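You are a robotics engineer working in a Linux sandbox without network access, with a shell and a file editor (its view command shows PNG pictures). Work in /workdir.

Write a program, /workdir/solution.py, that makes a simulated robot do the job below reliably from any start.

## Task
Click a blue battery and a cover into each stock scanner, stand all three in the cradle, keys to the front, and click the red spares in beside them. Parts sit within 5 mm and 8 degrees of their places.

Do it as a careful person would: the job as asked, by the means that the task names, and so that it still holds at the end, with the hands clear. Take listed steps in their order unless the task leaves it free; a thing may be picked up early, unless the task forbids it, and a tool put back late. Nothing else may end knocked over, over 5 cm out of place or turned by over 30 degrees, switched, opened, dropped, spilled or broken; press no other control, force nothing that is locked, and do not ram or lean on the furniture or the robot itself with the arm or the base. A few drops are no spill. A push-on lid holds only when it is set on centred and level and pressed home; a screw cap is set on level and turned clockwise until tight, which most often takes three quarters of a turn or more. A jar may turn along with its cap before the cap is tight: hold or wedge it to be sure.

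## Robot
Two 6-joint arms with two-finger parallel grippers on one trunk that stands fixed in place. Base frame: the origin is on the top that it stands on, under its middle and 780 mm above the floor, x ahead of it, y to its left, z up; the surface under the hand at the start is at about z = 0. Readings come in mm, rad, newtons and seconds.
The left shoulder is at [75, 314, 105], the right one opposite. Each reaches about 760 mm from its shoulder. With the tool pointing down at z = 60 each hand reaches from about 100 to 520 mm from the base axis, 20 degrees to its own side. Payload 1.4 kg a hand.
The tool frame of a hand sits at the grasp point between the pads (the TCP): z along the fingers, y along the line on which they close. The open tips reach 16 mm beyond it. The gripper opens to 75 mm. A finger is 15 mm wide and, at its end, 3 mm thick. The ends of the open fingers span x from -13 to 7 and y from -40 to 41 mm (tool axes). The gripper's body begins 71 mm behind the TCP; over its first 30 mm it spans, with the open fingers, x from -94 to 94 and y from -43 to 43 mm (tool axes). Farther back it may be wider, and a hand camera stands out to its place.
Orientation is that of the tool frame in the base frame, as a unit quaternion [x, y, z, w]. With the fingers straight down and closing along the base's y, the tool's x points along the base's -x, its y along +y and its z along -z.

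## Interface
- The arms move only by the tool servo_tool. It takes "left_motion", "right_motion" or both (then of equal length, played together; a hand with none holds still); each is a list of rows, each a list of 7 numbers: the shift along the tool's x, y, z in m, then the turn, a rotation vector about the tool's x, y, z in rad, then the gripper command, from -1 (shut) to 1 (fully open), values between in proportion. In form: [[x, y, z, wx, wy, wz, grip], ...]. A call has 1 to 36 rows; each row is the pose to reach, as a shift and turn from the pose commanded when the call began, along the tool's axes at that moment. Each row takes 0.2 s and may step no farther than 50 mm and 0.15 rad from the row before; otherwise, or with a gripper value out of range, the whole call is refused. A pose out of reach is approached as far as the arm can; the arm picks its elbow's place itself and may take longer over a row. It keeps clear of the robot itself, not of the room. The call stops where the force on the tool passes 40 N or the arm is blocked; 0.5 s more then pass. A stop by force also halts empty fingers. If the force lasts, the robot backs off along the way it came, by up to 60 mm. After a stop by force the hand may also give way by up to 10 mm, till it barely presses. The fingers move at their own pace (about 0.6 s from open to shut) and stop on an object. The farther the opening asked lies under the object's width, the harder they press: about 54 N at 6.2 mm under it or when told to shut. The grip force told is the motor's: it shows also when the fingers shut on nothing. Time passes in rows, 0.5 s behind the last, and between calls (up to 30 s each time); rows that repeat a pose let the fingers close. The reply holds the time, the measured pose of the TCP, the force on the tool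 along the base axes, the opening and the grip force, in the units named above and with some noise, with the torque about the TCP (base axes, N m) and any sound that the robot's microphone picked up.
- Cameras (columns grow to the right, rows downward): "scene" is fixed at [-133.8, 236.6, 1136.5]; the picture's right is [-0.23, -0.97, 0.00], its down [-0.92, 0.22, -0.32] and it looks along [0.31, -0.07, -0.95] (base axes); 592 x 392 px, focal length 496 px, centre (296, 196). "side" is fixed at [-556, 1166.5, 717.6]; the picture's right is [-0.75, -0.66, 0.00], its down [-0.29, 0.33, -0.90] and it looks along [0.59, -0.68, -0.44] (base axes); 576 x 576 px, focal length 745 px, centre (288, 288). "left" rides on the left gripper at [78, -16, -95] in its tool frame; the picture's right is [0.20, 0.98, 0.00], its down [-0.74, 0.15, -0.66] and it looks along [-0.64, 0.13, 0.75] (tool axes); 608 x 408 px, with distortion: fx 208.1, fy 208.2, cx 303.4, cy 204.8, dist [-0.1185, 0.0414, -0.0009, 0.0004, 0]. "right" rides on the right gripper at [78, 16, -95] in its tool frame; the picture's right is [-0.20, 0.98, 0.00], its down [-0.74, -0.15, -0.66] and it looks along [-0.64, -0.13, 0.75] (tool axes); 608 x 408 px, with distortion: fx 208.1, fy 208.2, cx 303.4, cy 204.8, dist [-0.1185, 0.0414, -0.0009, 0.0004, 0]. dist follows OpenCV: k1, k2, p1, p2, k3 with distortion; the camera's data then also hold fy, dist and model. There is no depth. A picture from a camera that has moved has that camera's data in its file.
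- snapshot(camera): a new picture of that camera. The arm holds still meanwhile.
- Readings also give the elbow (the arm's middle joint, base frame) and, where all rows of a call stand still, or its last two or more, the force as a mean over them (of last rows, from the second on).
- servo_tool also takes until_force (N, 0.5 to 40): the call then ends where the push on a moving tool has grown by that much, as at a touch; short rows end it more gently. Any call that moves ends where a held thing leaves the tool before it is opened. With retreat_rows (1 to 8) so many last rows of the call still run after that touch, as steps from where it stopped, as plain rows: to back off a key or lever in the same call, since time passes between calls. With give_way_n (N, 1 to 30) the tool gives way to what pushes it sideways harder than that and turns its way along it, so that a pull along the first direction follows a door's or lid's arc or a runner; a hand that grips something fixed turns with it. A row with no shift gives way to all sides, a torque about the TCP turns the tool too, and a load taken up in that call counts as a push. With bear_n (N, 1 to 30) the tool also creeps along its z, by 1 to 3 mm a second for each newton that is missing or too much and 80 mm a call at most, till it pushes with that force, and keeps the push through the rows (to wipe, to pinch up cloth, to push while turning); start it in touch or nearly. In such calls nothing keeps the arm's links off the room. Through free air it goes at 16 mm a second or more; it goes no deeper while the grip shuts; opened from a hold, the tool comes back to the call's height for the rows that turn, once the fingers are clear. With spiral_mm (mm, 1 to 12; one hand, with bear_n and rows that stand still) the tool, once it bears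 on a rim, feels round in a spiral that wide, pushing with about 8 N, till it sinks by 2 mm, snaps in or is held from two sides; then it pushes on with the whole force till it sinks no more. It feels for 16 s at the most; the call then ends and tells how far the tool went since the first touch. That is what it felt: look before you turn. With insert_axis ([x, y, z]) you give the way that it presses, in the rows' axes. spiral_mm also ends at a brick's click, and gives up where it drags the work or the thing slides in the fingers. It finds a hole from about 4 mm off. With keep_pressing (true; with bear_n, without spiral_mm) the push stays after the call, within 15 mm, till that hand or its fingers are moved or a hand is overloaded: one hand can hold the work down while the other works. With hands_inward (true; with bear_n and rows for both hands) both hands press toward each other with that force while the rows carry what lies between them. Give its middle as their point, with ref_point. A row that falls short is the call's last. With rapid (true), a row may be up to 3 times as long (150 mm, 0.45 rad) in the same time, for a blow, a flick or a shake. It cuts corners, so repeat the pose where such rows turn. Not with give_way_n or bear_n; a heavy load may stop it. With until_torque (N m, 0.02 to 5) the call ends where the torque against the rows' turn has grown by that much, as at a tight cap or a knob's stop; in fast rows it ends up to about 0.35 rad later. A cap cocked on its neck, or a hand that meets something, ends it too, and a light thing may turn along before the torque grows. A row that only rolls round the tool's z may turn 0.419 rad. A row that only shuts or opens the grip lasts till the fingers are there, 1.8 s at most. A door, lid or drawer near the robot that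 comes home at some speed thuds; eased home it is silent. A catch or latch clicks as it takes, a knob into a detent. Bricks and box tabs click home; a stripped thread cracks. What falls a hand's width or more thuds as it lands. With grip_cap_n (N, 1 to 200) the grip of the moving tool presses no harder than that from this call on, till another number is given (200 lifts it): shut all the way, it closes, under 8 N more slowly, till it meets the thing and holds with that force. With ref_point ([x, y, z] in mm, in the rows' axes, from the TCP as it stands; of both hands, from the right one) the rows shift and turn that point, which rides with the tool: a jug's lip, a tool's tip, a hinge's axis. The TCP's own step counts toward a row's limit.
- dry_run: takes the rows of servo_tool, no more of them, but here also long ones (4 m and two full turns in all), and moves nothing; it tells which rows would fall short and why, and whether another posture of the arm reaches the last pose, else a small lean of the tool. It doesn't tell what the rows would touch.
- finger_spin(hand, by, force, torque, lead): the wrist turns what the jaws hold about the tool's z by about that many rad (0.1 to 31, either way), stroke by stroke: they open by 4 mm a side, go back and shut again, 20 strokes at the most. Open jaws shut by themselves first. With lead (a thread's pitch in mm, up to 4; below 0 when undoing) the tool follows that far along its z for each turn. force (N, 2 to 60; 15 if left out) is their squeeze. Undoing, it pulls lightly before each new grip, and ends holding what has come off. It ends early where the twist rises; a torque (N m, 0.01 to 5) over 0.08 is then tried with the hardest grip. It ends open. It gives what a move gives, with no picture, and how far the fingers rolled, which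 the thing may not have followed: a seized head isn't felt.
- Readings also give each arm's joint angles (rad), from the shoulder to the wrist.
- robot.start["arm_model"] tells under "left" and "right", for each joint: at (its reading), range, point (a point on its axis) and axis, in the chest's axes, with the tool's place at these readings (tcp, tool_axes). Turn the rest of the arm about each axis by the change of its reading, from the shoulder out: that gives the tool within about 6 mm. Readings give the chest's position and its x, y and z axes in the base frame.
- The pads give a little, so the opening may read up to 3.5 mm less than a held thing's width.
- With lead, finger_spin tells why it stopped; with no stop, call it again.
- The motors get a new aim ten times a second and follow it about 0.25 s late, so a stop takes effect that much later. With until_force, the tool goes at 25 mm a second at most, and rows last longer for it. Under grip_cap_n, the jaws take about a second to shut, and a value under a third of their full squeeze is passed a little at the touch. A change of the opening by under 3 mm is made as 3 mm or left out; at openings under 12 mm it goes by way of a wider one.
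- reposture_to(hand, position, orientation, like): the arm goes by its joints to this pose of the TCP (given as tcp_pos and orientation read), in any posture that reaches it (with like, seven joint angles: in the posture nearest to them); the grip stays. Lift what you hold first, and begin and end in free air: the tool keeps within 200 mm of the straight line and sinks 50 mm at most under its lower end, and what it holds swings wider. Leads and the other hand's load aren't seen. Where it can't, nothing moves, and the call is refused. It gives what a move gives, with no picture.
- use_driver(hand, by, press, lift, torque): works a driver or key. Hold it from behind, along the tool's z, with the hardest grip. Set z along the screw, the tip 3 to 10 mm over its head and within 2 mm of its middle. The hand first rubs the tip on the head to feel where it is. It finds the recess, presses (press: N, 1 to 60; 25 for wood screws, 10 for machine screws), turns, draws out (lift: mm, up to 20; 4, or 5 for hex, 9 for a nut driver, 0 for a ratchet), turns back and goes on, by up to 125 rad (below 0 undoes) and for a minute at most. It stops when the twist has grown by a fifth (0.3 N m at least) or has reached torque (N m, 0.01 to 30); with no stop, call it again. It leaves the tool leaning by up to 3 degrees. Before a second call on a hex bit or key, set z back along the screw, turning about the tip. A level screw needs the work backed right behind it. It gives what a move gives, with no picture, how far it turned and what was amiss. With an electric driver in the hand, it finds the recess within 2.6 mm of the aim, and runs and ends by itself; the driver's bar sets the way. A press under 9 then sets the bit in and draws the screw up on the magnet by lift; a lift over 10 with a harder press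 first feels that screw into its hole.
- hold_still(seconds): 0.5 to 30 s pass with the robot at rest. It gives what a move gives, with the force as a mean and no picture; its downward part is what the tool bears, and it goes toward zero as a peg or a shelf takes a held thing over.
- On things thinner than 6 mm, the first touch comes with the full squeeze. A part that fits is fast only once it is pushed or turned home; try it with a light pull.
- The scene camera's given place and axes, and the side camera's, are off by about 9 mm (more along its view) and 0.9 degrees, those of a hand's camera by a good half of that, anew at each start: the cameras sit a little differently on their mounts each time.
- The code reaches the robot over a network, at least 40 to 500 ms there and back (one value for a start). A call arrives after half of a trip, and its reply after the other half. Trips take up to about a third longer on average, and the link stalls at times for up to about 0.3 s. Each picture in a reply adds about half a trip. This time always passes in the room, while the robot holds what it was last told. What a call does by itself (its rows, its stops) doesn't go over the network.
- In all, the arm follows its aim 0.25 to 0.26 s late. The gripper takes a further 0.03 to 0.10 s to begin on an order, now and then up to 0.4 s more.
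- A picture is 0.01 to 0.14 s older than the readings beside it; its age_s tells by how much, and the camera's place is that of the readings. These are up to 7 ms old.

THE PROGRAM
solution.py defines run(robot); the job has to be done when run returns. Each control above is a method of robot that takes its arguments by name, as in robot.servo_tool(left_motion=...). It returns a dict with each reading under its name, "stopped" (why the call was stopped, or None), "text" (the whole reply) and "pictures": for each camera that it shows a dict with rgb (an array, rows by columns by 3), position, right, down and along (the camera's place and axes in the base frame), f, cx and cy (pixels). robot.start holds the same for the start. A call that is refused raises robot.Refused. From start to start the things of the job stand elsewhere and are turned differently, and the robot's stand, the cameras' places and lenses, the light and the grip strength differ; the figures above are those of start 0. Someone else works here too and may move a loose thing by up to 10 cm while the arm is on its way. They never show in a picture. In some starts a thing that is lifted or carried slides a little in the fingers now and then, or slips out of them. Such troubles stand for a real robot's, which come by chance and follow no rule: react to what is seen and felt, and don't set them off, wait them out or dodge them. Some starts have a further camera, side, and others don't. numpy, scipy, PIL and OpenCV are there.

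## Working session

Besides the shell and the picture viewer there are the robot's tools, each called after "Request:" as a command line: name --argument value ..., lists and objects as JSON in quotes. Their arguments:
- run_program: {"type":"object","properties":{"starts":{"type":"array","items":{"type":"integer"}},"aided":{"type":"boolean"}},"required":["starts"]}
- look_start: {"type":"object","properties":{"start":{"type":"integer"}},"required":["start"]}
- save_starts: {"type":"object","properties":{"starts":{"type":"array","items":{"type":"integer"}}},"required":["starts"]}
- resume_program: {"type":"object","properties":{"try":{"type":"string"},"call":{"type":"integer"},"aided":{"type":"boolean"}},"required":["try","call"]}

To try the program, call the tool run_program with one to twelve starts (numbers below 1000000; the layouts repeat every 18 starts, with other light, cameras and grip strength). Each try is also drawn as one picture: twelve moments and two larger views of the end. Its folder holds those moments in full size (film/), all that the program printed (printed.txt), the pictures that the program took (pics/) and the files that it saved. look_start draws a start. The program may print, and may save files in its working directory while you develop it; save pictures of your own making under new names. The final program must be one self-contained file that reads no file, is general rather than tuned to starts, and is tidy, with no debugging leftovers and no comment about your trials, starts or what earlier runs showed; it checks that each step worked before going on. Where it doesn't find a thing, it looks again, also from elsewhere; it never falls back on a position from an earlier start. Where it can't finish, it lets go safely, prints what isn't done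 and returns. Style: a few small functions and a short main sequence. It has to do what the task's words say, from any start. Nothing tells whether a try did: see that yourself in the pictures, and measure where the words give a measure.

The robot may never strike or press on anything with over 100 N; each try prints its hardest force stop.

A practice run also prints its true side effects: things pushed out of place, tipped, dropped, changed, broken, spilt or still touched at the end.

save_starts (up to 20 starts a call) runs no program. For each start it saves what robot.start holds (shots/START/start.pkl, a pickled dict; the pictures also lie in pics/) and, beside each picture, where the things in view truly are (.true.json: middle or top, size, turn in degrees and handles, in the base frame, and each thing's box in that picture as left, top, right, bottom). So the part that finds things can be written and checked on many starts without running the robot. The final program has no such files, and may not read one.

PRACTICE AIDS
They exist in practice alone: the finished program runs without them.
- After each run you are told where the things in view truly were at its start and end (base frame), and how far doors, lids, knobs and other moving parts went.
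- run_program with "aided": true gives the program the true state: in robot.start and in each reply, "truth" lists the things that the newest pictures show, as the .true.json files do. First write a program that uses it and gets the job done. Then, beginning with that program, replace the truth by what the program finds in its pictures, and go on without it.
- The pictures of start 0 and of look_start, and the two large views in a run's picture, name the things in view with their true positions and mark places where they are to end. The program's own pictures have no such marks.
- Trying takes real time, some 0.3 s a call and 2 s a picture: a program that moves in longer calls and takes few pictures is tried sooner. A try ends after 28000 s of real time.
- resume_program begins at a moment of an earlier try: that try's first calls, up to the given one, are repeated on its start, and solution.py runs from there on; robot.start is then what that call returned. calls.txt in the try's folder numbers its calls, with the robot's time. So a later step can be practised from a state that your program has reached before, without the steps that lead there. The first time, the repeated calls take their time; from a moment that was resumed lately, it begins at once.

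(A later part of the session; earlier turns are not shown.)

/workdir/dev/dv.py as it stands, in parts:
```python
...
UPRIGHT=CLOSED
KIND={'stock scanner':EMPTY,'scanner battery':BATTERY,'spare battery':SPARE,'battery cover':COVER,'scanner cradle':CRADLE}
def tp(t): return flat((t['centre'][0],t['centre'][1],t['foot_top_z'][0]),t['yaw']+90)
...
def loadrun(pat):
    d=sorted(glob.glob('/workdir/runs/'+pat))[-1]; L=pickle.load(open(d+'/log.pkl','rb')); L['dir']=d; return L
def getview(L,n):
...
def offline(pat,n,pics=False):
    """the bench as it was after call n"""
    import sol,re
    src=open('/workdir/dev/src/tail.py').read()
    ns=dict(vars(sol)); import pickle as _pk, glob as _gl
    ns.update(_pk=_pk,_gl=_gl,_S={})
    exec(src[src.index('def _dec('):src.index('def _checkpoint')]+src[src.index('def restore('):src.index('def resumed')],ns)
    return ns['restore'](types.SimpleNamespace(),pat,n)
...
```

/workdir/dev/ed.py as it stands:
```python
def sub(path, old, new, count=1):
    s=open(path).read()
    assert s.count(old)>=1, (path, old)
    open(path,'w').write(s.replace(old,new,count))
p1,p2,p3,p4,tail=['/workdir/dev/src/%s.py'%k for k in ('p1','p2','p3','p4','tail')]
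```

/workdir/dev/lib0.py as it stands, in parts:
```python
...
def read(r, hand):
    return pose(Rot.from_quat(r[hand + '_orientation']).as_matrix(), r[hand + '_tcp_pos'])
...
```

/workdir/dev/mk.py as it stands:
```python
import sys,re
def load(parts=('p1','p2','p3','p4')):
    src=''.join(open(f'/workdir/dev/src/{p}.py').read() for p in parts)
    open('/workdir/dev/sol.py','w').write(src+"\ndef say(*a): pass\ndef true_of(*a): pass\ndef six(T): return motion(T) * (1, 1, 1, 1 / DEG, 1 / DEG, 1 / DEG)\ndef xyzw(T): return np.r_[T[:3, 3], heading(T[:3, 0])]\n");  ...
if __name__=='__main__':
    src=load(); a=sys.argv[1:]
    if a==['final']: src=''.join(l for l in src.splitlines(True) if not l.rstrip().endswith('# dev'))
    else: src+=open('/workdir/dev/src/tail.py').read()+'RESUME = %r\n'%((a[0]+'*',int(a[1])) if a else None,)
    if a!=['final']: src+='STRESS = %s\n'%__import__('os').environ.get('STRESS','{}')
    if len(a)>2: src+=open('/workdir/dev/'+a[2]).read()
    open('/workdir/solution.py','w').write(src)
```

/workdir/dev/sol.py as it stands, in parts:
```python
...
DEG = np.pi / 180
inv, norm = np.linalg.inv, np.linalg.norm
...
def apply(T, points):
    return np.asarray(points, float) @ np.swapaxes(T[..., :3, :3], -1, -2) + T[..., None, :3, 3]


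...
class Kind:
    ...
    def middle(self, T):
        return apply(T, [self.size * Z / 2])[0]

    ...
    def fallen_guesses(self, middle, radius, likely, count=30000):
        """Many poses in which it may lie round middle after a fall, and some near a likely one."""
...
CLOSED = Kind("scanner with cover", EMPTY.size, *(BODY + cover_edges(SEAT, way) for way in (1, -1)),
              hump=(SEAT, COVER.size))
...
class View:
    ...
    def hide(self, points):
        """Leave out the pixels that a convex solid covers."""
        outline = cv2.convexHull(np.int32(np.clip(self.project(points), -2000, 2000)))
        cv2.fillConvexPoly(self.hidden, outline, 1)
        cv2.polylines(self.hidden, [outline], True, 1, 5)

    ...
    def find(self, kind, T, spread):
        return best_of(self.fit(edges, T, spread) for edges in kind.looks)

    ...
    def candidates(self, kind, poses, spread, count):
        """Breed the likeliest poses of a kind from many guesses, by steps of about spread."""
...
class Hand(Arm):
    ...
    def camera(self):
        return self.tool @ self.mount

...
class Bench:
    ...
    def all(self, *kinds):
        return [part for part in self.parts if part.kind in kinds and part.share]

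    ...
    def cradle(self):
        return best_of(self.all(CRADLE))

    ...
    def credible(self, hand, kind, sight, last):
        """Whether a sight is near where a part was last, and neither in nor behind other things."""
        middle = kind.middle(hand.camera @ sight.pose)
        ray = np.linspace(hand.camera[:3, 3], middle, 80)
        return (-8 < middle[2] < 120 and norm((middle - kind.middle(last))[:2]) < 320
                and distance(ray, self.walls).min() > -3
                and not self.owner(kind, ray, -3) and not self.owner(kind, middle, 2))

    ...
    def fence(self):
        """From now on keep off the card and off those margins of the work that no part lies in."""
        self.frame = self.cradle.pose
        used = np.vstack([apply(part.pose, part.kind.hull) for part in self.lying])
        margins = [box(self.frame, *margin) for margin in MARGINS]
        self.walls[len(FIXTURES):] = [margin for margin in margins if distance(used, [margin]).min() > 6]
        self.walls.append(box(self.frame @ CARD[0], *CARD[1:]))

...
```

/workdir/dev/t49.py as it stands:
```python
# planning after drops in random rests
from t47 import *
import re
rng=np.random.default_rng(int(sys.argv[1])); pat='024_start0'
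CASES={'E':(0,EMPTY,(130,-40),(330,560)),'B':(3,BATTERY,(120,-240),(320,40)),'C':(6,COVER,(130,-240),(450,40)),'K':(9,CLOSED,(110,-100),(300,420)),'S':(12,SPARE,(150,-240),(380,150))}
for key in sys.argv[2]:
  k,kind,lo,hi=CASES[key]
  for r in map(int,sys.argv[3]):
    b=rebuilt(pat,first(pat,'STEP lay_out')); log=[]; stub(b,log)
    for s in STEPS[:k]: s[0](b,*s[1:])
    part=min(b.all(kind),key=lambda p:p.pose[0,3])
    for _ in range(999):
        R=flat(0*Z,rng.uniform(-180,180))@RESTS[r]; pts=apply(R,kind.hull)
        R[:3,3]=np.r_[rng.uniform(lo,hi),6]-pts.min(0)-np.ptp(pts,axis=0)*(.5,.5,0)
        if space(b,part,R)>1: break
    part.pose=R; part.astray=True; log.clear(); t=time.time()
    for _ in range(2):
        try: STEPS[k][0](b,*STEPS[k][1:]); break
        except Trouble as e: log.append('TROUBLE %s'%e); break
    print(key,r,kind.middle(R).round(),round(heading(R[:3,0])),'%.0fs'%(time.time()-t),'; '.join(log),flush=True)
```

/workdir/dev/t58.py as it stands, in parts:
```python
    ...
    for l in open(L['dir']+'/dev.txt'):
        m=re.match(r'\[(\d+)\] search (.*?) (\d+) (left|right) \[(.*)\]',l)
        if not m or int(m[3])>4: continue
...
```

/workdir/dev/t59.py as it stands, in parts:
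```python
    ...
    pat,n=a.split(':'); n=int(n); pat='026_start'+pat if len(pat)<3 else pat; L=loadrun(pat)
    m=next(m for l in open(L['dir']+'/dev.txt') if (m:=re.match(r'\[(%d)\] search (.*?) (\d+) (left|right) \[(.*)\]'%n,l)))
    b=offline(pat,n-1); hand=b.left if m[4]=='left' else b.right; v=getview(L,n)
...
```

View /tmp/a.png

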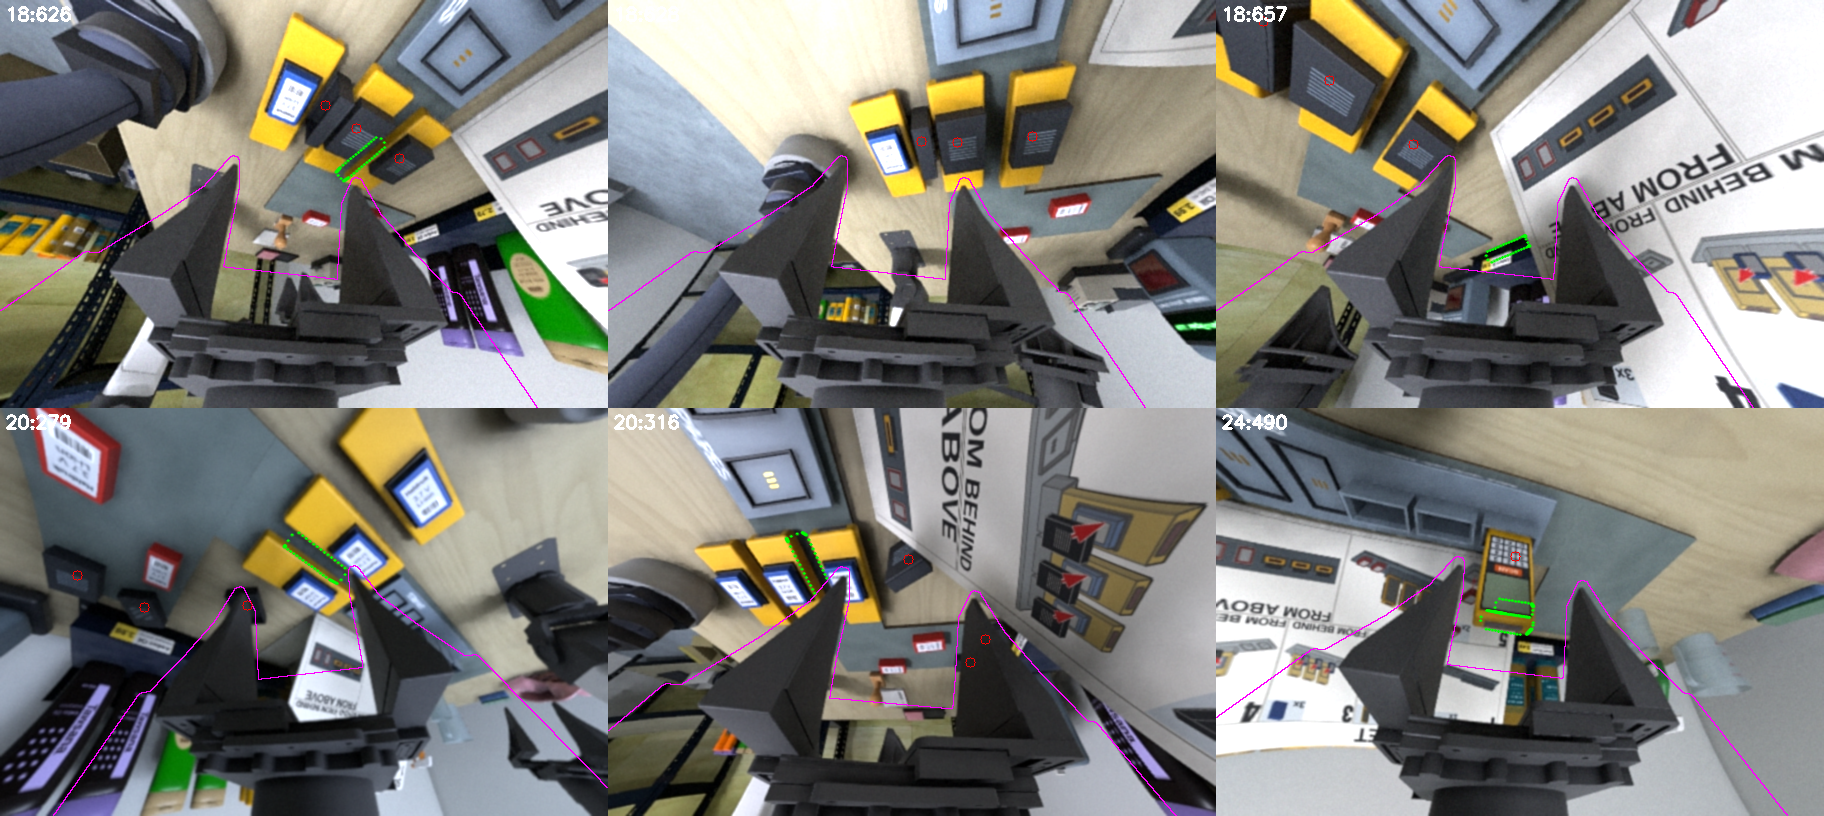

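```bash
cd /workdir/dev; export PYTHONPATH=.:$PYTHONPATH; cat > t60.py <<'E'
from dv import *
import re,sys
pat='026_start18'; L=loadrun(pat)
for l in open(L['dir']+'/dev.txt'):
    m=re.match(r'\[(\d+)\] search (.*?) (\d+) (left|right) \[(.*)\]',l)
    if not m or int(m[1])<620 or int(m[1])>665: continue
    n=int(m[1]); b=offline(pat,n-1); hand=b.left if m[4]=='left' else b.right
    part=next(p for p in b.parts if p.lost and p.kind.name==m[2] and p.share); kind=part.kind
    out=[]
    for mask in (0,1):
        v=getview(L,n)
        if mask:
            for p in b.all(CLOSED): v.hide(apply(inv(hand.camera)@p.pose,CLOSED.hull[-8:]))
        ts=[t for t in v.truth if t['name']=='battery cover' and t['tilt']>30]
        if not ts: continue
        c=np.array(ts[0]['centre'])+(6,0,0)
        g=inv(hand.camera)@kind.fallen_guesses(np.array(m[5].split(),float),130,part.pose)
        g=list(v.candidates(kind,g,(5,5,5,7,7,7),12)); ss=[v.find(kind,T,(3,3,3,4,4,4)) for T in g]
        ss=[s for s in ss if b.credible(hand,kind,s,part.pose)]
        ss.sort(key=lambda s:-s.support)
        out.append(['%.2f %d off %.0f t%.0f'%(s.share,s.support,norm(kind.middle(hand.camera@s.pose)-c),np.arccos((hand.camera@s.pose)[2,2])/DEG) for s in ss[:2]])
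    print(n,ts and (ts[0]['centre'],ts[0]['tilt']),*out)
E
timeout 400 python3 t60.py
```

```text
626 ([167.0, 11.0, 24.0], 90) ['0.84 42 off 102 t51', '0.80 32 off 88 t50'] ['0.25 20 off 112 t81', '0.56 8 off 18 t67']
628 ([167.0, 11.0, 24.0], 90) ['0.55 24 off 80 t101', '0.65 24 off 40 t18'] ['0.66 20 off 53 t148', '0.35 17 off 117 t128']
633 ([167.0, 11.0, 24.0], 90) ['0.65 26 off 183 t75', '0.53 22 off 166 t51'] ['0.89 43 off 107 t63', '0.60 36 off 220 t61']
637 ([167.0, 11.0, 24.0], 90) ['0.91 46 off 205 t119', '0.73 21 off 97 t95'] ['0.61 32 off 254 t69', '0.56 16 off 159 t28']
639 ([167.0, 11.0, 24.0], 90) ['0.75 36 off 220 t100', '0.60 24 off 338 t108'] ['0.88 42 off 213 t99', '0.50 24 off 316 t96']
641 ([167.0, 11.0, 24.0], 90) ['0.65 32 off 229 t52', '0.69 22 off 302 t95'] ['0.45 24 off 286 t94', '0.70 24 off 306 t92']
648 ([167.0, 11.0, 24.0], 90) ['0.72 32 off 261 t58', '0.69 17 off 238 t44'] ['0.62 28 off 125 t45', '0.70 22 off 257 t46']
650 ([167.0, 11.0, 24.0], 90) ['0.48 19 off 131 t10', '0.56 10 off 216 t94'] ['0.47 24 off 203 t78', '0.43 18 off 215 t92']
653 ([167.0, 11.0, 24.0], 90) ['0.81 34 off 336 t53', '0.75 32 off 349 t53'] ['0.62 23 off 356 t125', '0.69 20 off 342 t54']
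657 ([167.0, 11.0, 24.0], 90) ['0.65 38 off 325 t142', '0.75 28 off 335 t141'] ['0.81 38 off 341 t141', '0.80 38 off 333 t109']
661 ([167.0, 11.0, 24.0], 90) ['0.75 38 off 204 t118', '0.75 28 off 356 t124'] ['0.75 36 off 348 t51', '0.65 30 off 210 t140']
663 ([167.0, 11.0, 24.0], 90) ['0.81 40 off 452 t94', '0.78 34 off 395 t124'] ['0.80 42 off 447 t94', '0.70 28 off 366 t124']
```

```bash
cd /workdir/dev; export PYTHONPATH=.:$PYTHONPATH; cat t44.py | head -30; export OMP_NUM_THREADS=1 OPENBLAS_NUM_THREADS=1; timeout 500 python3 t47.py '026_start2[0138]' 2>&1 | cut -c1-600
```

```text
# planning test on the maps of old runs: rebuild a bench from part poses
from dv import *
import sys,sol
last=[None]
def _say(*a):
    last[0]=a; print('   ',*a[:2],*(a[2:] if a[0]!='pull' else ()))
sol.say=_say
def rebuilt(pat,n):
    L=loadrun(pat); st=L['states'][n]
    b=Bench(types.SimpleNamespace(start=L['start']))
    for p in st['parts']:
        q=b.add(globals()[p['kind'][1]],np.float64(p['pose'])); q.pose=np.float64(p['pose']); q.share=p['share']
    b.frame=b.cradle.pose
    for h,d in zip(b.hands,st['hands']): h.errors=d['errors']
    return b
def first(pat,key):
    d=loadrun(pat)['dir']; return next(int(l[1:l.index(']')]) for l in open(d+'/dev.txt') if key in l)
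if __name__=='__main__':
  for d in sorted(glob.glob('/workdir/runs/'+sys.argv[1])):
    pat=d.split('/')[-1]; b=rebuilt(pat,first(pat,'STEP lay_out')); print(pat); t=time.time()
    def take(bench,hand,part,grasp,opening):
        hand.load=part; hand.as_gripped=part.in_hand=inv(grasp); print('    take',hand.side,part.kind.name,xyzw(part.pose).round(),grasp[:3,3].round(),round(heading(-grasp[:3,0])),round(np.arccos(-grasp[2,2])/DEG),'%.1f s'%(time.time()-t)); return True
    def put(bench,hand,places):
        part,place=hand.load,roomiest(bench,hand,places)
        if place is None: return False
        print('      put',xyzw(place).round()); hand.load=None; part.in_hand=None; part.pose=place; return True
    def approach(bench,hand,part,*a): part.pose=part.pose@pose(last[0][1]); return False
    sol.take,sol.put,sol.approach=take,put,approach
    for h in b.hands: h.grip=lambda *a:0
    for k in (3,2,1):
Traceback (most recent call last):
  File "/workdir/dev/t47.py", line 34, in <module>
    pat=d.split('/')[-1]; b=rebuilt(pat,first(pat,'STEP lay_out')); log=[]; stub(b,log); t=time.time()
                            ~~~~~~~^^^^^^^^^^^^^^^^^^^^^^^^^^^^^^^
  File "/workdir/dev/t44.py", line 12, in rebuilt
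    q=b.add(globals()[p['kind'][1]],np.float64(p['pose'])); q.pose=np.float64(p['pose']); q.share=p['share']
  File "/workdir/dev/sol.py", line 859, in add
    self.place(self.parts[-1], T)
    ~~~~~~~~~~^^^^^^^^^^^^^^^^^^^
  File "/workdir/dev/sol.py", line 864, in place
    part.pose = T if astray else flat((*part.kind.middle(T)[:2], 6), heading(T[:3, 0]))
                                        ^^^^^^^^^^^^^^^^
AttributeError: 'tuple' object has no attribute 'middle'
```

```bash
cd /workdir/dev; export PYTHONPATH=.:$PYTHONPATH; python3 - <<'E'
from ed import *
sub('t44.py',"    for p in st['parts']:\n","    for p in st['parts']:\n        if p['kind'][1]=='CARD': continue\n")
sub('t44.py',"    b.frame=b.cradle.pose\n","    b.fence()\n")
E
export OMP_NUM_THREADS=1 OPENBLAS_NUM_THREADS=1; (timeout 550 python3 t47.py '026_start2*' > /tmp/o1.txt 2>&1 & timeout 550 python3 t49.py 1 CB 1245 > /tmp/o2.txt 2>&1; wait); cut -c1-420 /tmp/o1.txt /tmp/o2.txt
```

```text
026_start20 1s l drags [-91.  27.   0.]; l drags [-89. -34.   0.]; rcr [467, -246] x0 y0 t10 r5; rcr [484, -162] x0 y180 t20 r5; rsr [202, -10] x15 y180 t0 r5; rsr [280, -10] x15 y180 t0 r5; rsr [124, -11] x15 y180 t0 r5; rre [377, -160] x0 y-90 t35 r5
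026_start21 1s l drags [-91.  29.   0.]; l drags [-92. -26.   0.]; rsr [199, -12] x15 y180 t0 r5; rsr [277, -11] x15 y180 t0 r5; rsr [121, -13] x15 y180 t0 r5; rre [379, -160] x0 y-90 t35 r5
026_start22 6s put[205, -12, 7, 1] up[0.0, 0.0, 1.0]; l drags [-91.  28.   0.]; l drags [-92. -27.   0.]; rcr [477, -247] x0 y0 t10 r5; rsr [205, -12] x15 y180 t0 r5; rsr [283, -10] x15 y180 t0 r5; rsr [127, -13] x15 y180 t0 r5; rre [388, -163] x0 y-90 t35 r5
026_start23 1s l drags [-91.  29.   0.]; ler [433, 627] x20 y0 t20 r2; rcr [474, -250] x0 y180 t10 r5; rcr [470, -168] x0 y180 t10 r5; rsr [207, -14] x15 y180 t0 r5; rsr [285, -14] x15 y180 t0 r5; rsr [129, -13] x15 y180 t0 r5; rre [384, -165] x0 y-90 t35 r5
026_start24 1s ler [439, 623] x-20 y0 t10 r5; l drags [-90.  30.   0.]; ler [350, 552] x0 y0 t0 r4; rcr [468, -255] x0 y180 t10 r5; rcr [466, -172] x0 y0 t10 r5; rsr [209, -10] x15 y180 t0 r5; rsr [287, -12] x15 y180 t0 r5; rsr [131, -9] x15 y180 t0 r5; rre [381, -168] x0 y-90 t35 r5
026_start25 1s l drags [-91.  29.   0.]; l drags [-92. -25.   0.]; rcr [489, -249] x0 y180 t10 r5; rcr [487, -157] x0 y180 t10 r5; rsr [220, -13] x15 y180 t0 r5; rsr [298, -13] x15 y180 t0 r5; rsr [142, -14] x15 y180 t0 r5; rre [401, -162] x0 y-90 t35 r5
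026_start26 7s put[218, -10, 8, 1] up[0.0, 0.0, 1.0]; l drags [-91.  27.   0.]; l drags [-91. -27.   0.]; rcr [491, -242] x0 y0 t10 r5; rcr [486, -159] x0 y180 t10 r5; rsr [218, -10] x15 y180 t0 r5; rsr [296, -8] x15 y180 t0 r5; rsr [140, -11] x15 y180 t0 r5; rre [321, -238] x0 y90 t10 r5; rre [401, -157] x0 y90 t35 r5
026_start27 1s l drags [-91.  29.   0.]; l drags [-92. -26.   0.]; rcr [481, -246] x0 y180 t10 r5; rcr [479, -163] x0 y0 t10 r5; rsr [214, -14] x15 y180 t0 r5; rsr [292, -13] x15 y180 t0 r5; rsr [136, -14] x15 y180 t0 r5; rre [394, -159] x0 y90 t35 r5
026_start28 1s l drags [-91.  27.   0.]; l drags [-91. -27.   0.]; rcr [472, -243] x0 y180 t10 r5; rcr [468, -161] x0 y0 t10 r5; rsr [203, -12] x15 y180 t0 r5; rsr [281, -10] x15 y180 t0 r5; rsr [125, -13] x15 y180 t0 r5; rre [382, -160] x0 y90 t35 r5
026_start29 1s l drags [-91.  29.   0.]; ler [350, 551] x-20 y0 t0 r5; l drags [-86. -40.   0.]; rcr [460, -235] x0 y180 t10 r5; rsr [217, -14] x15 y180 t0 r5; rsr [295, -13] x15 y180 t0 r5; rsr [139, -14] x15 y180 t0 r5; rre [369, -150] x0 y90 t35 r5
C 1 [ 230. -121.   15.] 162 4s l pushes [ 57. -19.   0.]; rcr [286, -140] x0 y-180 t140 r5; put[201, -147, 42, -179] up[1.0, 0.0, 0.0]; rcr [201, -147] x20 y129 t90 r5; put[384, 0, 32, -89] up[0.7, 0.0, 0.7]; rcr [384, 6] x0 y180 t35 r5; seat[5, 5, 5]
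C 2 [261. -86.  30.] 118 2s rcr [252, -90] x0 y90 t110 r3; put[391, 0, 28, 150] up[0.0, 0.9, 0.5]; rcr [395, 7] x0 y-90 t40 r5; put[384, -10, 7, 120] up[0.0, 0.0, 1.0]; rcr [384, -10] x0 y180 t0 r5; seat[5, 5, 5]
C 4 [371. -89.  41.] -170 1s rcr [379, -87] x0 y180 t45 r5; put[384, -10, 7, 120] up[0.0, 0.0, 1.0]; rcr [384, -10] x0 y180 t0 r5; seat[5, 5, 5]
C 5 [ 173. -127.   41.] -17 1s rcr [181, -129] x20 y0 t90 r5; put[379, -1, 32, -59] up[0.7, 0.0, 0.7]; rcr [376, 4] x0 y0 t0 r5; seat[5, 5, 5]
B 1 [ 226. -111.   13.] -166 7s rby [225, -111] x0 y-90 t140 r-2; put[381, -16, 24, -29] up[0.0, -1.0, 0.0]; rby [381, -16] x0 y0 t90 r5; put[392, -5, 22, -59] up[0.0, -0.9, 0.5]; rby [398, -2] x0 y0 t0 r5; seat[5, 5, 5]
B 2 [ 295. -108.   23.] 130 2s rby [289, -112] x0 y180 t90 r5; put[392, -5, 22, 120] up[0.0, 0.9, 0.5]; rby [398, -2] x0 y180 t0 r5; seat[5, 5, 5]
B 4 [ 195. -151.   34.] -121 2s rby [198, -145] x-13 y160 t90 r5; put[380, -3, 27, 120] up[-0.7, 0.0, 0.7]; rby [378, 1] x0 y180 t0 r5; seat[5, 5, 5]
B 5 [ 156. -129.   34.] 69 2s rby [158, -122] x13 y0 t90 r5; put[380, -3, 27, -59] up[0.7, 0.0, 0.7]; rby [378, 1] x0 y0 t0 r5; seat[5, 5, 5]
```

```bash
cd /workdir/dev; export PYTHONPATH=.:$PYTHONPATH; cp -r src src_c8; STRESS="dict(most=6,lem=.12,rbl=.15,rco=.25,rsc=.15,lsc=.3,rre=.25)" python3 mk.py; python3 -c "import ast;ast.parse(open('/workdir/solution.py').read())"
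```

```text
(no output)
```

Request:
run_program --starts '[30,31,32,33,34,35,36,37,38,39,40,41]' --aided true

```text
start 30: the program ran to its end; ended at 1633 s after 799 calls; force stops 0; side effects: none; picture: runs/027_start30/film.png
truly, at the start (base frame, mm): stock scanner middle [425.0, 535.0, 21.0], turned -88.0 degrees; stock scanner middle [423.0, 635.0, 21.0], turned -93.0 degrees; stock scanner middle [285.0, 583.0, 21.0], turned 0.0 degrees; scanner battery middle [202.0, -173.0, 15.0], turned -104.0 degrees; scanner battery middle [219.0, -240.0, 15.0], turned -94.0 degrees; scanner battery middle [299.0, -160.0, 15.0], turned -88.0 degrees; spare battery middle [301.0, -240.0, 18.0], turned -92.0 degrees; spare battery middle [381.0, -160.0, 18.0], turned -85.0 degrees; battery cover middle [381.0, -245.0, 17.0], turned -90.0 degrees; battery cover middle [482.0, -173.0, 17.0], turned -109.0 degrees; battery cover middle [469.0, -245.0, 17.0], turned -90.0 degrees; rubber stamp middle [250.0, -320.0, 39.0], turned -90.0 degrees; price checker middle [612.0, -345.0, 104.0], turned -90.0 degrees; block of goods-in forms middle [265.0, -460.0, 5.0], turned -90.0 degrees; scanner cradle middle [243.0, 270.0, 30.0], turned -90.0 degrees; ticket printer switch middle [525.0, -524.0, 103.0], slid to 0.0 (shut 0.0, open 14.0)
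truly, at the end (base frame, mm): stock scanner middle [245.0, 330.0, 95.0], turned -90.0 degrees; stock scanner middle [250.0, 256.0, 95.0], turned -90.0 degrees; stock scanner middle [246.0, 406.0, 95.0], turned -90.0 degrees; scanner battery middle [265.0, 256.0, 106.0], turned 90.0 degrees; scanner battery middle [260.0, 330.0, 107.0], turned 90.0 degrees; scanner battery middle [260.0, 406.0, 107.0], turned 90.0 degrees; spare battery middle [243.0, 121.0, 30.0], turned 90.0 degrees; spare battery middle [243.0, 183.0, 30.0], turned -90.0 degrees; battery cover middle [262.0, 330.0, 107.0], turned 90.0 degrees; battery cover middle [267.0, 256.0, 106.0], turned 90.0 degrees; battery cover middle [262.0, 406.0, 107.0], turned 90.0 degrees; rubber stamp middle [250.0, -320.0, 39.0], turned -90.0 degrees; block of goods-in forms middle [265.0, -460.0, 5.0], turned -90.0 degrees; scanner cradle middle [243.0, 271.0, 30.0], turned -90.0 degrees; price checker switch middle [610.0, -338.0, 210.0], slid to 0.0 (shut 0.0, open 14.0); price checker middle [612.0, -345.0, 104.0], turned -90.0 degrees
truly, parts that move: ticket printer switch slides from 0 (shut) to 14 (open) mm: 0 at the start, 0 to 0 on the way, 0 at the end; price checker switch slides from 0 (shut) to 14 (open) mm: 0 at the start, 0 to 0 on the way, 0 at the end; flip lid turns from 0 (shut) to 165 (open) degrees: -0 at the start, -0 to -0 on the way, 0 at the end; kitchen scale tare button slides from 0 (shut) to 2 (open) mm: -0 at the start, -0 to -0 on the way, -0 at the end
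lay_out: the empty scanner is not in the fingers
fit: the blue battery is not in the fingers
blue battery [ 238. -173.] on 2 True 14
fit: the blue battery is not in the fingers
blue battery [132.  -1.] on 1 True 6
blue battery [ 306. -158.] on 0 True 6
fit: the cover is not in the fingers
cover [ 389. -233.] on 1 False 30
cover [ 389. -233.] on 2 True 22
cover [ 477. -241.] on 1 False 30
cover [ 477. -241.] on 0 True 14
cover [ 488. -169.] on 1 False 30
fit: the cover does not click
cover [ 488. -169.] on 1 True 14
red spare [ 309. -238.] on 3 True 14
red spare [ 387. -156.] on 3 True 30
All done.

start 31: the program ran to its end; ended at 1358 s after 641 calls; force stops 0; side effects: none; picture: runs/027_start31/film.png
truly, at the start (base frame, mm): stock scanner middle [425.0, 535.0, 21.0], turned -88.0 degrees; stock scanner middle [423.0, 635.0, 21.0], turned -93.0 degrees; stock scanner middle [242.0, 568.0, 21.0], turned 150.0 degrees; scanner battery middle [217.0, -160.0, 15.0], turned -87.0 degrees; scanner battery middle [219.0, -240.0, 15.0], turned -94.0 degrees; scanner battery middle [299.0, -160.0, 15.0], turned -88.0 degrees; spare battery middle [301.0, -240.0, 18.0], turned -92.0 degrees; spare battery middle [381.0, -160.0, 18.0], turned -85.0 degrees; battery cover middle [381.0, -245.0, 17.0], turned -90.0 degrees; battery cover middle [450.0, -157.0, 17.0], turned -179.0 degrees; battery cover middle [469.0, -245.0, 17.0], turned -90.0 degrees; rubber stamp middle [250.0, -320.0, 39.0], turned -90.0 degrees; price checker middle [612.0, -345.0, 104.0], turned -90.0 degrees; scanner cradle middle [243.0, 270.0, 30.0], turned -90.0 degrees; block of goods-in forms middle [265.0, -460.0, 5.0], turned -90.0 degrees; ticket printer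 switch middle [525.0, -524.0, 103.0], slid to 0.0 (shut 0.0, open 14.0)
truly, at the end (base frame, mm): stock scanner middle [288.0, -5.0, 21.0], turned 180.0 degrees; stock scanner middle [130.0, -7.0, 13.0], turned -179.0 degrees; stock scanner middle [210.0, -5.0, 21.0], turned -180.0 degrees; scanner battery middle [129.0, 5.0, 27.0], turned 2.0 degrees; scanner battery middle [210.0, 7.0, 35.0], turned 0.0 degrees; scanner battery middle [289.0, 7.0, 35.0], turned 0.0 degrees; spare battery middle [301.0, -240.0, 18.0], turned -92.0 degrees; spare battery middle [381.0, -160.0, 18.0], turned -85.0 degrees; battery cover middle [271.0, -44.0, 44.0], turned 84.0 degrees; battery cover middle [255.0, -5.0, 58.0], turned -180.0 degrees; battery cover middle [210.0, 7.0, 37.0], turned -180.0 degrees; rubber stamp middle [250.0, -320.0, 39.0], turned -90.0 degrees; block of goods-in forms middle [265.0, -460.0, 5.0], turned -90.0 degrees; scanner cradle middle [243.0, 270.0, 30.0], turned -90.0 degrees; price checker middle [612.0, -345.0, 104.0], turned -90.0 degrees; lab beaker middle [395.0, 725.0, 48.0], turned -180.0 degrees
truly, parts that move: ticket printer switch slides from 0 (shut) to 14 (open) mm: 0 at the start, 0 to 0 on the way, 0 at the end; price checker switch slides from 0 (shut) to 14 (open) mm: 0 at the start, 0 to 0 on the way, 0 at the end; flip lid turns from 0 (shut) to 165 (open) degrees: -0 at the start, -0 to -0 on the way, -0 at the end; kitchen scale tare button slides from 0 (shut) to 2 (open) mm: -0 at the start, -0 to -0 on the way, -0 at the end; flip lid turns from 0 (shut) to 165 (open) degrees: 0 at the start, 0 to 0 on the way, 0 at the end; flip lid turns from 0 (shut) to 165 (open) degrees: 0 at the start, 0 to 0 on the way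, 0 at the end
lay_out: the empty scanner is not in the fingers
blue battery [ 212. -245.] on 0 True 6
blue battery [ 209. -165.] on 2 True 6
blue battery [ 290. -165.] on 1 True 6
cover [ 370. -249.] on 2 False 30
fit: the cover is not in the fingers
fit: the cover is not in the fingers
fit: the cover is not in the fingers
cover [ 209. -256.] on 2 False 30
fit: the scanner with battery is not where it was
cover [ 209. -256.] on 2 False 30
cover [ 209. -256.] on 0 True 14
fit: the cover cannot be picked up
fit: the cover is not in the fingers
fit: the cover cannot be found
fit: the cover cannot be picked up
fit: the cover cannot be picked up
fit: the cover cannot be picked up
fit: the cover cannot be picked up
fit: the cover cannot be picked up
fit: the cover cannot be picked up
fit: the cover cannot be picked up
fit: the cover cannot be picked up
fit: the cover cannot be picked up
Not done: fit, fit, stand, stand, stand, add_spare, add_spare

start 32: the program ran to its end; ended at 714 s after 412 calls; force stops 0; side effects: none; picture: runs/027_start32/film.png
truly, at the start (base frame, mm): stock scanner middle [425.0, 535.0, 21.0], turned -88.0 degrees; stock scanner middle [423.0, 635.0, 21.0], turned -93.0 degrees; stock scanner middle [263.0, 585.0, 21.0], turned -89.0 degrees; scanner battery middle [217.0, -160.0, 15.0], turned -87.0 degrees; scanner battery middle [226.0, -229.0, 15.0], turned 24.0 degrees; scanner battery middle [293.0, -174.0, 15.0], turned -14.0 degrees; spare battery middle [301.0, -240.0, 18.0], turned -92.0 degrees; spare battery middle [381.0, -160.0, 18.0], turned -85.0 degrees; battery cover middle [381.0, -245.0, 17.0], turned -90.0 degrees; battery cover middle [467.0, -162.0, 17.0], turned -90.0 degrees; battery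 cover middle [469.0, -245.0, 17.0], turned -90.0 degrees; rubber stamp middle [250.0, -320.0, 39.0], turned -90.0 degrees; price checker middle [612.0, -345.0, 104.0], turned -90.0 degrees; block of goods-in forms middle [265.0, -460.0, 5.0], turned -90.0 degrees; scanner cradle middle [243.0, 270.0, 30.0], turned -90.0 degrees; ticket printer switch middle [525.0, -524.0, 103.0], slid to 0.0 (shut 0.0, open 14.0)
truly, at the end (base frame, mm): stock scanner middle [279.0, -9.0, 21.0], turned 180.0 degrees; stock scanner middle [122.0, -8.0, 13.0], turned 179.0 degrees; stock scanner middle [203.0, -7.0, 21.0], turned -180.0 degrees; scanner battery middle [203.0, 5.0, 35.0], turned 0.0 degrees; scanner battery middle [122.0, 4.0, 27.0], turned -1.0 degrees; scanner battery middle [279.0, 3.0, 35.0], turned 0.0 degrees; spare battery middle [301.0, -240.0, 18.0], turned -92.0 degrees; spare battery middle [381.0, -160.0, 18.0], turned -85.0 degrees; battery cover middle [381.0, -245.0, 17.0], turned -90.0 degrees; battery cover middle [122.0, 4.0, 29.0], turned -1.0 degrees; battery cover middle [203.0, 5.0, 37.0], turned 0.0 degrees; rubber stamp middle [250.0, -320.0, 39.0], turned -90.0 degrees; block of goods-in forms middle [265.0, -460.0, 5.0], turned -90.0 degrees; scanner cradle middle [243.0, 270.0, 30.0], turned -90.0 degrees; price checker switch middle [610.0, -338.0, 210.0], slid to 0.0 (shut 0.0, open 14.0); price checker middle [612.0, -345.0, 104.0], turned -90.0 degrees
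truly, parts that move: ticket printer switch slides from 0 (shut) to 14 (open) mm: 0 at the start, 0 to 0 on the way, 0 at the end; price checker switch slides from 0 (shut) to 14 (open) mm: 0 at the start, 0 to 0 on the way, 0 at the end; flip lid turns from 0 (shut) to 165 (open) degrees: -0 at the start, -0 to -0 on the way, 0 at the end; kitchen scale tare button slides from 0 (shut) to 2 (open) mm: -0 at the start, -0 to -0 on the way, -0 at the end; flip lid turns from 0 (shut) to 165 (open) degrees: 0 at the start, 0 to 0 on the way, 0 at the end; flip lid turns from 0 (shut) to 165 (open) degrees: 0 at the start, 0 to 0 on the way, 0 at the end; top drawer unit drawer slides from 0 (shut) to 455 (open) mm: 0 at the start, 0 to 0 on the way, 0 at the end
blue battery [ 236. -230.] on 1 True 14
blue battery [ 231. -163.] on 0 True 6
blue battery [ 307. -176.] on 2 True 6
cover [ 486. -250.] on 2 False 30
fit: the cover is not in the fingers
cover [218.   2.] on 2 False 30
cover [218.   2.] on 0 True 14
cover [ 483. -167.] on 1 True 14
fit: the cover cannot be picked up
fit: the cover cannot be picked up
fit: the cover cannot be picked up
fit: the cover cannot be picked up
fit: the cover cannot be picked up
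fit: the cover cannot be picked up
fit: the cover cannot be picked up
fit: the cover cannot be picked up
fit: the cover cannot be picked up
fit: the cover cannot be picked up
fit: the cover cannot be picked up
fit: the cover cannot be picked up
Not done: fit, stand, stand, stand, add_spare, add_spare

start 33: the program ran to its end; ended at 1737 s after 696 calls; force stops 0; side effects: none; picture: runs/027_start33/film.png
truly, at the start (base frame, mm): stock scanner middle [425.0, 535.0, 21.0], turned -88.0 degrees; stock scanner middle [423.0, 635.0, 21.0], turned -93.0 degrees; stock scanner middle [225.0, 590.0, 21.0], turned -10.0 degrees; scanner battery middle [202.0, -162.0, 15.0], turned 42.0 degrees; scanner battery middle [219.0, -240.0, 15.0], turned -94.0 degrees; scanner battery middle [299.0, -160.0, 15.0], turned -88.0 degrees; spare battery middle [301.0, -240.0, 18.0], turned -92.0 degrees; spare battery middle [381.0, -160.0, 18.0], turned -85.0 degrees; battery cover middle [381.0, -245.0, 17.0], turned -90.0 degrees; battery cover middle [467.0, -162.0, 17.0], turned -90.0 degrees; battery cover middle [469.0, -245.0, 17.0], turned -90.0 degrees; rubber stamp middle [250.0, -320.0, 39.0], turned -90.0 degrees; price checker middle [612.0, -345.0, 104.0], turned -90.0 degrees; block of goods-in forms middle [265.0, -460.0, 5.0], turned -90.0 degrees; scanner cradle middle [243.0, 270.0, 30.0], turned -90.0 degrees; ticket printer switch middle [525.0, -524.0, 103.0], slid to 0.0 (shut 0.0, open 14.0)
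truly, at the end (base frame, mm): 
truly, parts that move: ticket printer switch slides from 0 (shut) to 14 (open) mm: 0 at the start, 0 to 0 on the way, 0 at the end; price checker switch slides from 0 (shut) to 14 (open) mm: 0 at the start, 0 to 0 on the way, 0 at the end; flip lid turns from 0 (shut) to 165 (open) degrees: -0 at the start, -0 to -0 on the way, 0 at the end; kitchen scale tare button slides from 0 (shut) to 2 (open) mm: -0 at the start, -0 to -0 on the way, -0 at the end; flip lid turns from 0 (shut) to 165 (open) degrees: 0 at the start, 0 to 0 on the way, 0 at the end; flip lid turns from 0 (shut) to 165 (open) degrees: 0 at the start, 0 to 0 on the way, 0 at the end; flip lid turns from 0 (shut) to 165 (open) degrees: 0 at the start, 0 to 0 on the way, 0 at the end
fit: the blue battery is not in the fingers
fit: the blue battery is not in the fingers
fit: the blue battery is not in the fingers
fit: the blue battery is not in the fingers
fit: the blue battery is not in the fingers
fit: the empty scanner is not where it was
fit: the blue battery is not in the fingers
fit: the blue battery cannot be found
blue battery [ 207. -162.] on 0 True 22
fit: the blue battery is not in the fingers
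blue battery [396. -69.] on 1 True 22
fit: the blue battery is not where it was
fit: the blue battery is not where it was
fit: the empty scanner is not where it was
fit: the blue battery is not in the fingers
fit: the blue battery is not in the fingers
fit: the blue battery is not in the fingers
fit: the blue battery is not in the fingers
fit: the blue battery is not in the fingers
fit: the empty scanner is not where it was
fit: the blue battery is not in the fingers
fit: the blue battery is not where it was
fit: the blue battery is not in the fingers
Not done: fit, fit, fit, fit, stand, stand, stand, add_spare, add_spare

start 34: the program ran to its end; ended at 1523 s after 882 calls; force stops 0; side effects: none; picture: runs/027_start34/film.png
truly, at the start (base frame, mm): stock scanner middle [425.0, 535.0, 21.0], turned -88.0 degrees; stock scanner middle [423.0, 635.0, 21.0], turned -93.0 degrees; stock scanner middle [226.0, 572.0, 21.0], turned -37.0 degrees; scanner battery middle [217.0, -160.0, 15.0], turned -87.0 degrees; scanner battery middle [219.0, -240.0, 15.0], turned -94.0 degrees; scanner battery middle [299.0, -160.0, 15.0], turned -88.0 degrees; spare battery middle [301.0, -240.0, 18.0], turned -92.0 degrees; spare battery middle [381.0, -160.0, 18.0], turned -85.0 degrees; battery cover middle [381.0, -245.0, 17.0], turned -90.0 degrees; battery cover middle [467.0, -162.0, 17.0], turned -90.0 degrees; battery cover middle [469.0, -245.0, 17.0], turned -90.0 degrees; rubber stamp middle [250.0, -320.0, 39.0], turned -90.0 degrees; price checker middle [612.0, -345.0, 104.0], turned -90.0 degrees; block of goods-in forms middle [265.0, -460.0, 5.0], turned -90.0 degrees; scanner cradle middle [243.0, 270.0, 30.0], turned -90.0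 degrees; ticket printer switch middle [525.0, -524.0, 103.0], slid to 0.0 (shut 0.0, open 14.0)
truly, at the end (base frame, mm): stock scanner middle [250.0, 330.0, 95.0], turned -90.0 degrees; stock scanner middle [245.0, 256.0, 95.0], turned -90.0 degrees; stock scanner middle [248.0, 405.0, 95.0], turned -90.0 degrees; scanner battery middle [265.0, 330.0, 106.0], turned 90.0 degrees; scanner battery middle [260.0, 256.0, 107.0], turned 90.0 degrees; scanner battery middle [264.0, 405.0, 107.0], turned 90.0 degrees; spare battery middle [243.0, 120.0, 30.0], turned 90.0 degrees; spare battery middle [243.0, 182.0, 30.0], turned -90.0 degrees; battery cover middle [267.0, 330.0, 106.0], turned 90.0 degrees; battery cover middle [262.0, 256.0, 107.0], turned 90.0 degrees; battery cover middle [266.0, 405.0, 106.0], turned 90.0 degrees; rubber stamp middle [250.0, -320.0, 39.0], turned -90.0 degrees; block of goods-in forms middle [265.0, -460.0, 5.0], turned -90.0 degrees; scanner cradle middle [243.0, 270.0, 30.0], turned -90.0 degrees; price checker switch middle [610.0, -338.0, 210.0], slid to 0.0 (shut 0.0, open 14.0); price checker middle [612.0, -345.0, 104.0], turned -90.0 degrees
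truly, parts that move: ticket printer switch slides from 0 (shut) to 14 (open) mm: 0 at the start, 0 to 0 on the way, 0 at the end; price checker switch slides from 0 (shut) to 14 (open) mm: 0 at the start, 0 to 0 on the way, 0 at the end; kitchen scale tare button slides from 0 (shut) to 2 (open) mm: -0 at the start, -0 to -0 on the way, -0 at the end; flip lid turns from 0 (shut) to 165 (open) degrees: 0 at the start, 0 to 0 on the way, 0 at the end; flip lid turns from 0 (shut) to 165 (open) degrees: 0 at the start, 0 to 0 on the way, 0 at the end; flip lid turns from 0 (shut) to 165 (open) degrees: 0 at the start, 0 to 0 on the way, 0 at the end; top drawer unit drawer slides from 0 (shut) to 455 (open) mm: 0 at the start, 0 to 0 on the way, 0 at the end; print key slides from 0 (shut) to 4 (open) mm: -0 at the start, -0 to -0 on the way, -0 at the end
lay_out: the empty scanner is not in the fingers
fit: the blue battery is not in the fingers
fit: the blue battery is not where it was
fit: the blue battery is not in the fingers
fit: the blue battery is not in the fingers
blue battery [144.   2.] on 1 True 6
blue battery [ 233. -162.] on 2 True 14
blue battery [ 315. -162.] on 0 True 14
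cover [ 394. -245.] on 1 False 30
cover [ 394. -244.] on 2 True 14
fit: the cover is not in the fingers
cover [402. -99.] on 1 False 30
cover [401. -99.] on 0 True 14
cover [ 485. -160.] on 1 True 14
stand: the scanner with cover is not in the fingers
stand: the scanner with cover is not where it was
stand: the scanner with cover is not in the fingers
red spare [ 321. -241.] on 3 True 14
red spare [ 399. -157.] on 3 True 22
All done.

start 35: the program ran to its end; ended at 1383 s after 753 calls; force stops 0; side effects: none; picture: runs/027_start35/film.png
truly, at the start (base frame, mm): stock scanner middle [425.0, 535.0, 21.0], turned -88.0 degrees; stock scanner middle [423.0, 635.0, 21.0], turned -93.0 degrees; stock scanner middle [204.0, 595.0, 21.0], turned -78.0 degrees; scanner battery middle [217.0, -160.0, 15.0], turned -87.0 degrees; scanner battery middle [218.0, -226.0, 15.0], turned 166.0 degrees; scanner battery middle [299.0, -160.0, 15.0], turned -88.0 degrees; spare battery middle [301.0, -240.0, 18.0], turned -92.0 degrees; spare battery middle [381.0, -160.0, 18.0], turned -85.0 degrees; battery cover middle [381.0, -245.0, 17.0], turned -90.0 degrees; battery cover middle [467.0, -162.0, 17.0], turned -90.0 degrees; battery cover middle [469.0, -245.0, 17.0], turned -90.0 degrees; rubber stamp middle [250.0, -320.0, 39.0], turned -90.0 degrees; price checker middle [612.0, -345.0, 104.0], turned -90.0 degrees; block of goods-in forms middle [265.0, -460.0, 5.0], turned -90.0 degrees; scanner cradle middle [243.0, 270.0, 30.0], turned -90.0 degrees; ticket printer switch middle [525.0, -524.0, 103.0], slid to 0.0 (shut 0.0, open 14.0)
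truly, at the end (base frame, mm): stock scanner middle [249.0, 330.0, 95.0], turned -90.0 degrees; stock scanner middle [248.0, 255.0, 95.0], turned -90.0 degrees; stock scanner middle [246.0, 406.0, 95.0], turned -90.0 degrees; scanner battery middle [261.0, 406.0, 107.0], turned 90.0 degrees; scanner battery middle [264.0, 330.0, 107.0], turned -90.0 degrees; scanner battery middle [263.0, 255.0, 107.0], turned 90.0 degrees; spare battery middle [243.0, 120.0, 30.0], turned -89.0 degrees; spare battery middle [243.0, 182.0, 30.0], turned -90.0 degrees; battery cover middle [266.0, 330.0, 106.0], turned 90.0 degrees; battery cover middle [265.0, 255.0, 107.0], turned 90.0 degrees; battery cover middle [263.0, 406.0, 107.0], turned 90.0 degrees; rubber stamp middle [250.0, -320.0, 39.0], turned -90.0 degrees; block of goods-in forms middle [265.0, -460.0, 5.0], turned -90.0 degrees; scanner cradle middle [243.0, 270.0, 30.0], turned -90.0 degrees; price checker middle [612.0, -345.0, 104.0], turned -90.0 degrees; lab beaker middle [395.0, 725.0, 48.0], turned -180.0 degrees
truly, parts that move: ticket printer switch slides from 0 (shut) to 14 (open) mm: 0 at the start, 0 to 0 on the way, 0 at the end; price checker switch slides from 0 (shut) to 14 (open) mm: 0 at the start, 0 to 0 on the way, 0 at the end; flip lid turns from 0 (shut) to 165 (open) degrees: -0 at the start, -0 to -0 on the way, 0 at the end; flip lid turns from 0 (shut) to 165 (open) degrees: 0 at the start, 0 to 0 on the way, 0 at the end; flip lid turns from 0 (shut) to 165 (open) degrees: 0 at the start, 0 to 0 on the way, 0 at the end; kitchen scale tare button slides from 0 (shut) to 2 (open) mm: -0 at the start, -0 to -0 on the way, -0 at the end; top drawer unit drawer slides from 0 (shut) to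 455 (open) mm: 0 at the start, 0 to 0 on the way, 0 at the end
lay_out: the empty scanner is not in the fingers
blue battery [ 210. -224.] on 2 True 14
blue battery [ 211. -162.] on 0 True 14
fit: the blue battery is not in the fingers
blue battery [ 291. -165.] on 1 True 6
cover [ 368. -251.] on 1 False 30
fit: the cover is not in the fingers
cover [120.  11.] on 2 True 22
cover [ 459. -253.] on 0 True 22
cover [ 459. -170.] on 1 True 6
red spare [ 291. -243.] on 3 True 6
add_spare: the red spare is not in the fingers
red spare [201. -11.] on 3 True 14
All done.

start 36: the program ran to its end; ended at 1498 s after 824 calls; force stops 1, the hardest at 42 N; side effects: none; picture: runs/027_start36/film.png
truly, at the start (base frame, mm): stock scanner middle [425.0, 535.0, 21.0], turned -88.0 degrees; stock scanner middle [423.0, 635.0, 21.0], turned -93.0 degrees; stock scanner middle [204.0, 570.0, 21.0], turned -84.0 degrees; scanner battery middle [217.0, -160.0, 15.0], turned -87.0 degrees; scanner battery middle [219.0, -240.0, 15.0], turned -94.0 degrees; scanner battery middle [291.0, -174.0, 15.0], turned 49.0 degrees; spare battery middle [301.0, -240.0, 18.0], turned -92.0 degrees; spare battery middle [381.0, -160.0, 18.0], turned -85.0 degrees; battery cover middle [381.0, -245.0, 17.0], turned -90.0 degrees; battery cover middle [467.0, -162.0, 17.0], turned -90.0 degrees; battery cover middle [469.0, -245.0, 17.0], turned -90.0 degrees; rubber stamp middle [250.0, -320.0, 39.0], turned -90.0 degrees; price checker middle [612.0, -345.0, 104.0], turned -90.0 degrees; block of goods-in forms middle [265.0, -460.0, 5.0], turned -90.0 degrees; scanner cradle middle [243.0, 270.0, 30.0], turned -90.0 degrees; ticket printer switch middle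 [525.0, -524.0, 103.0], slid to 0.0 (shut 0.0, open 14.0)
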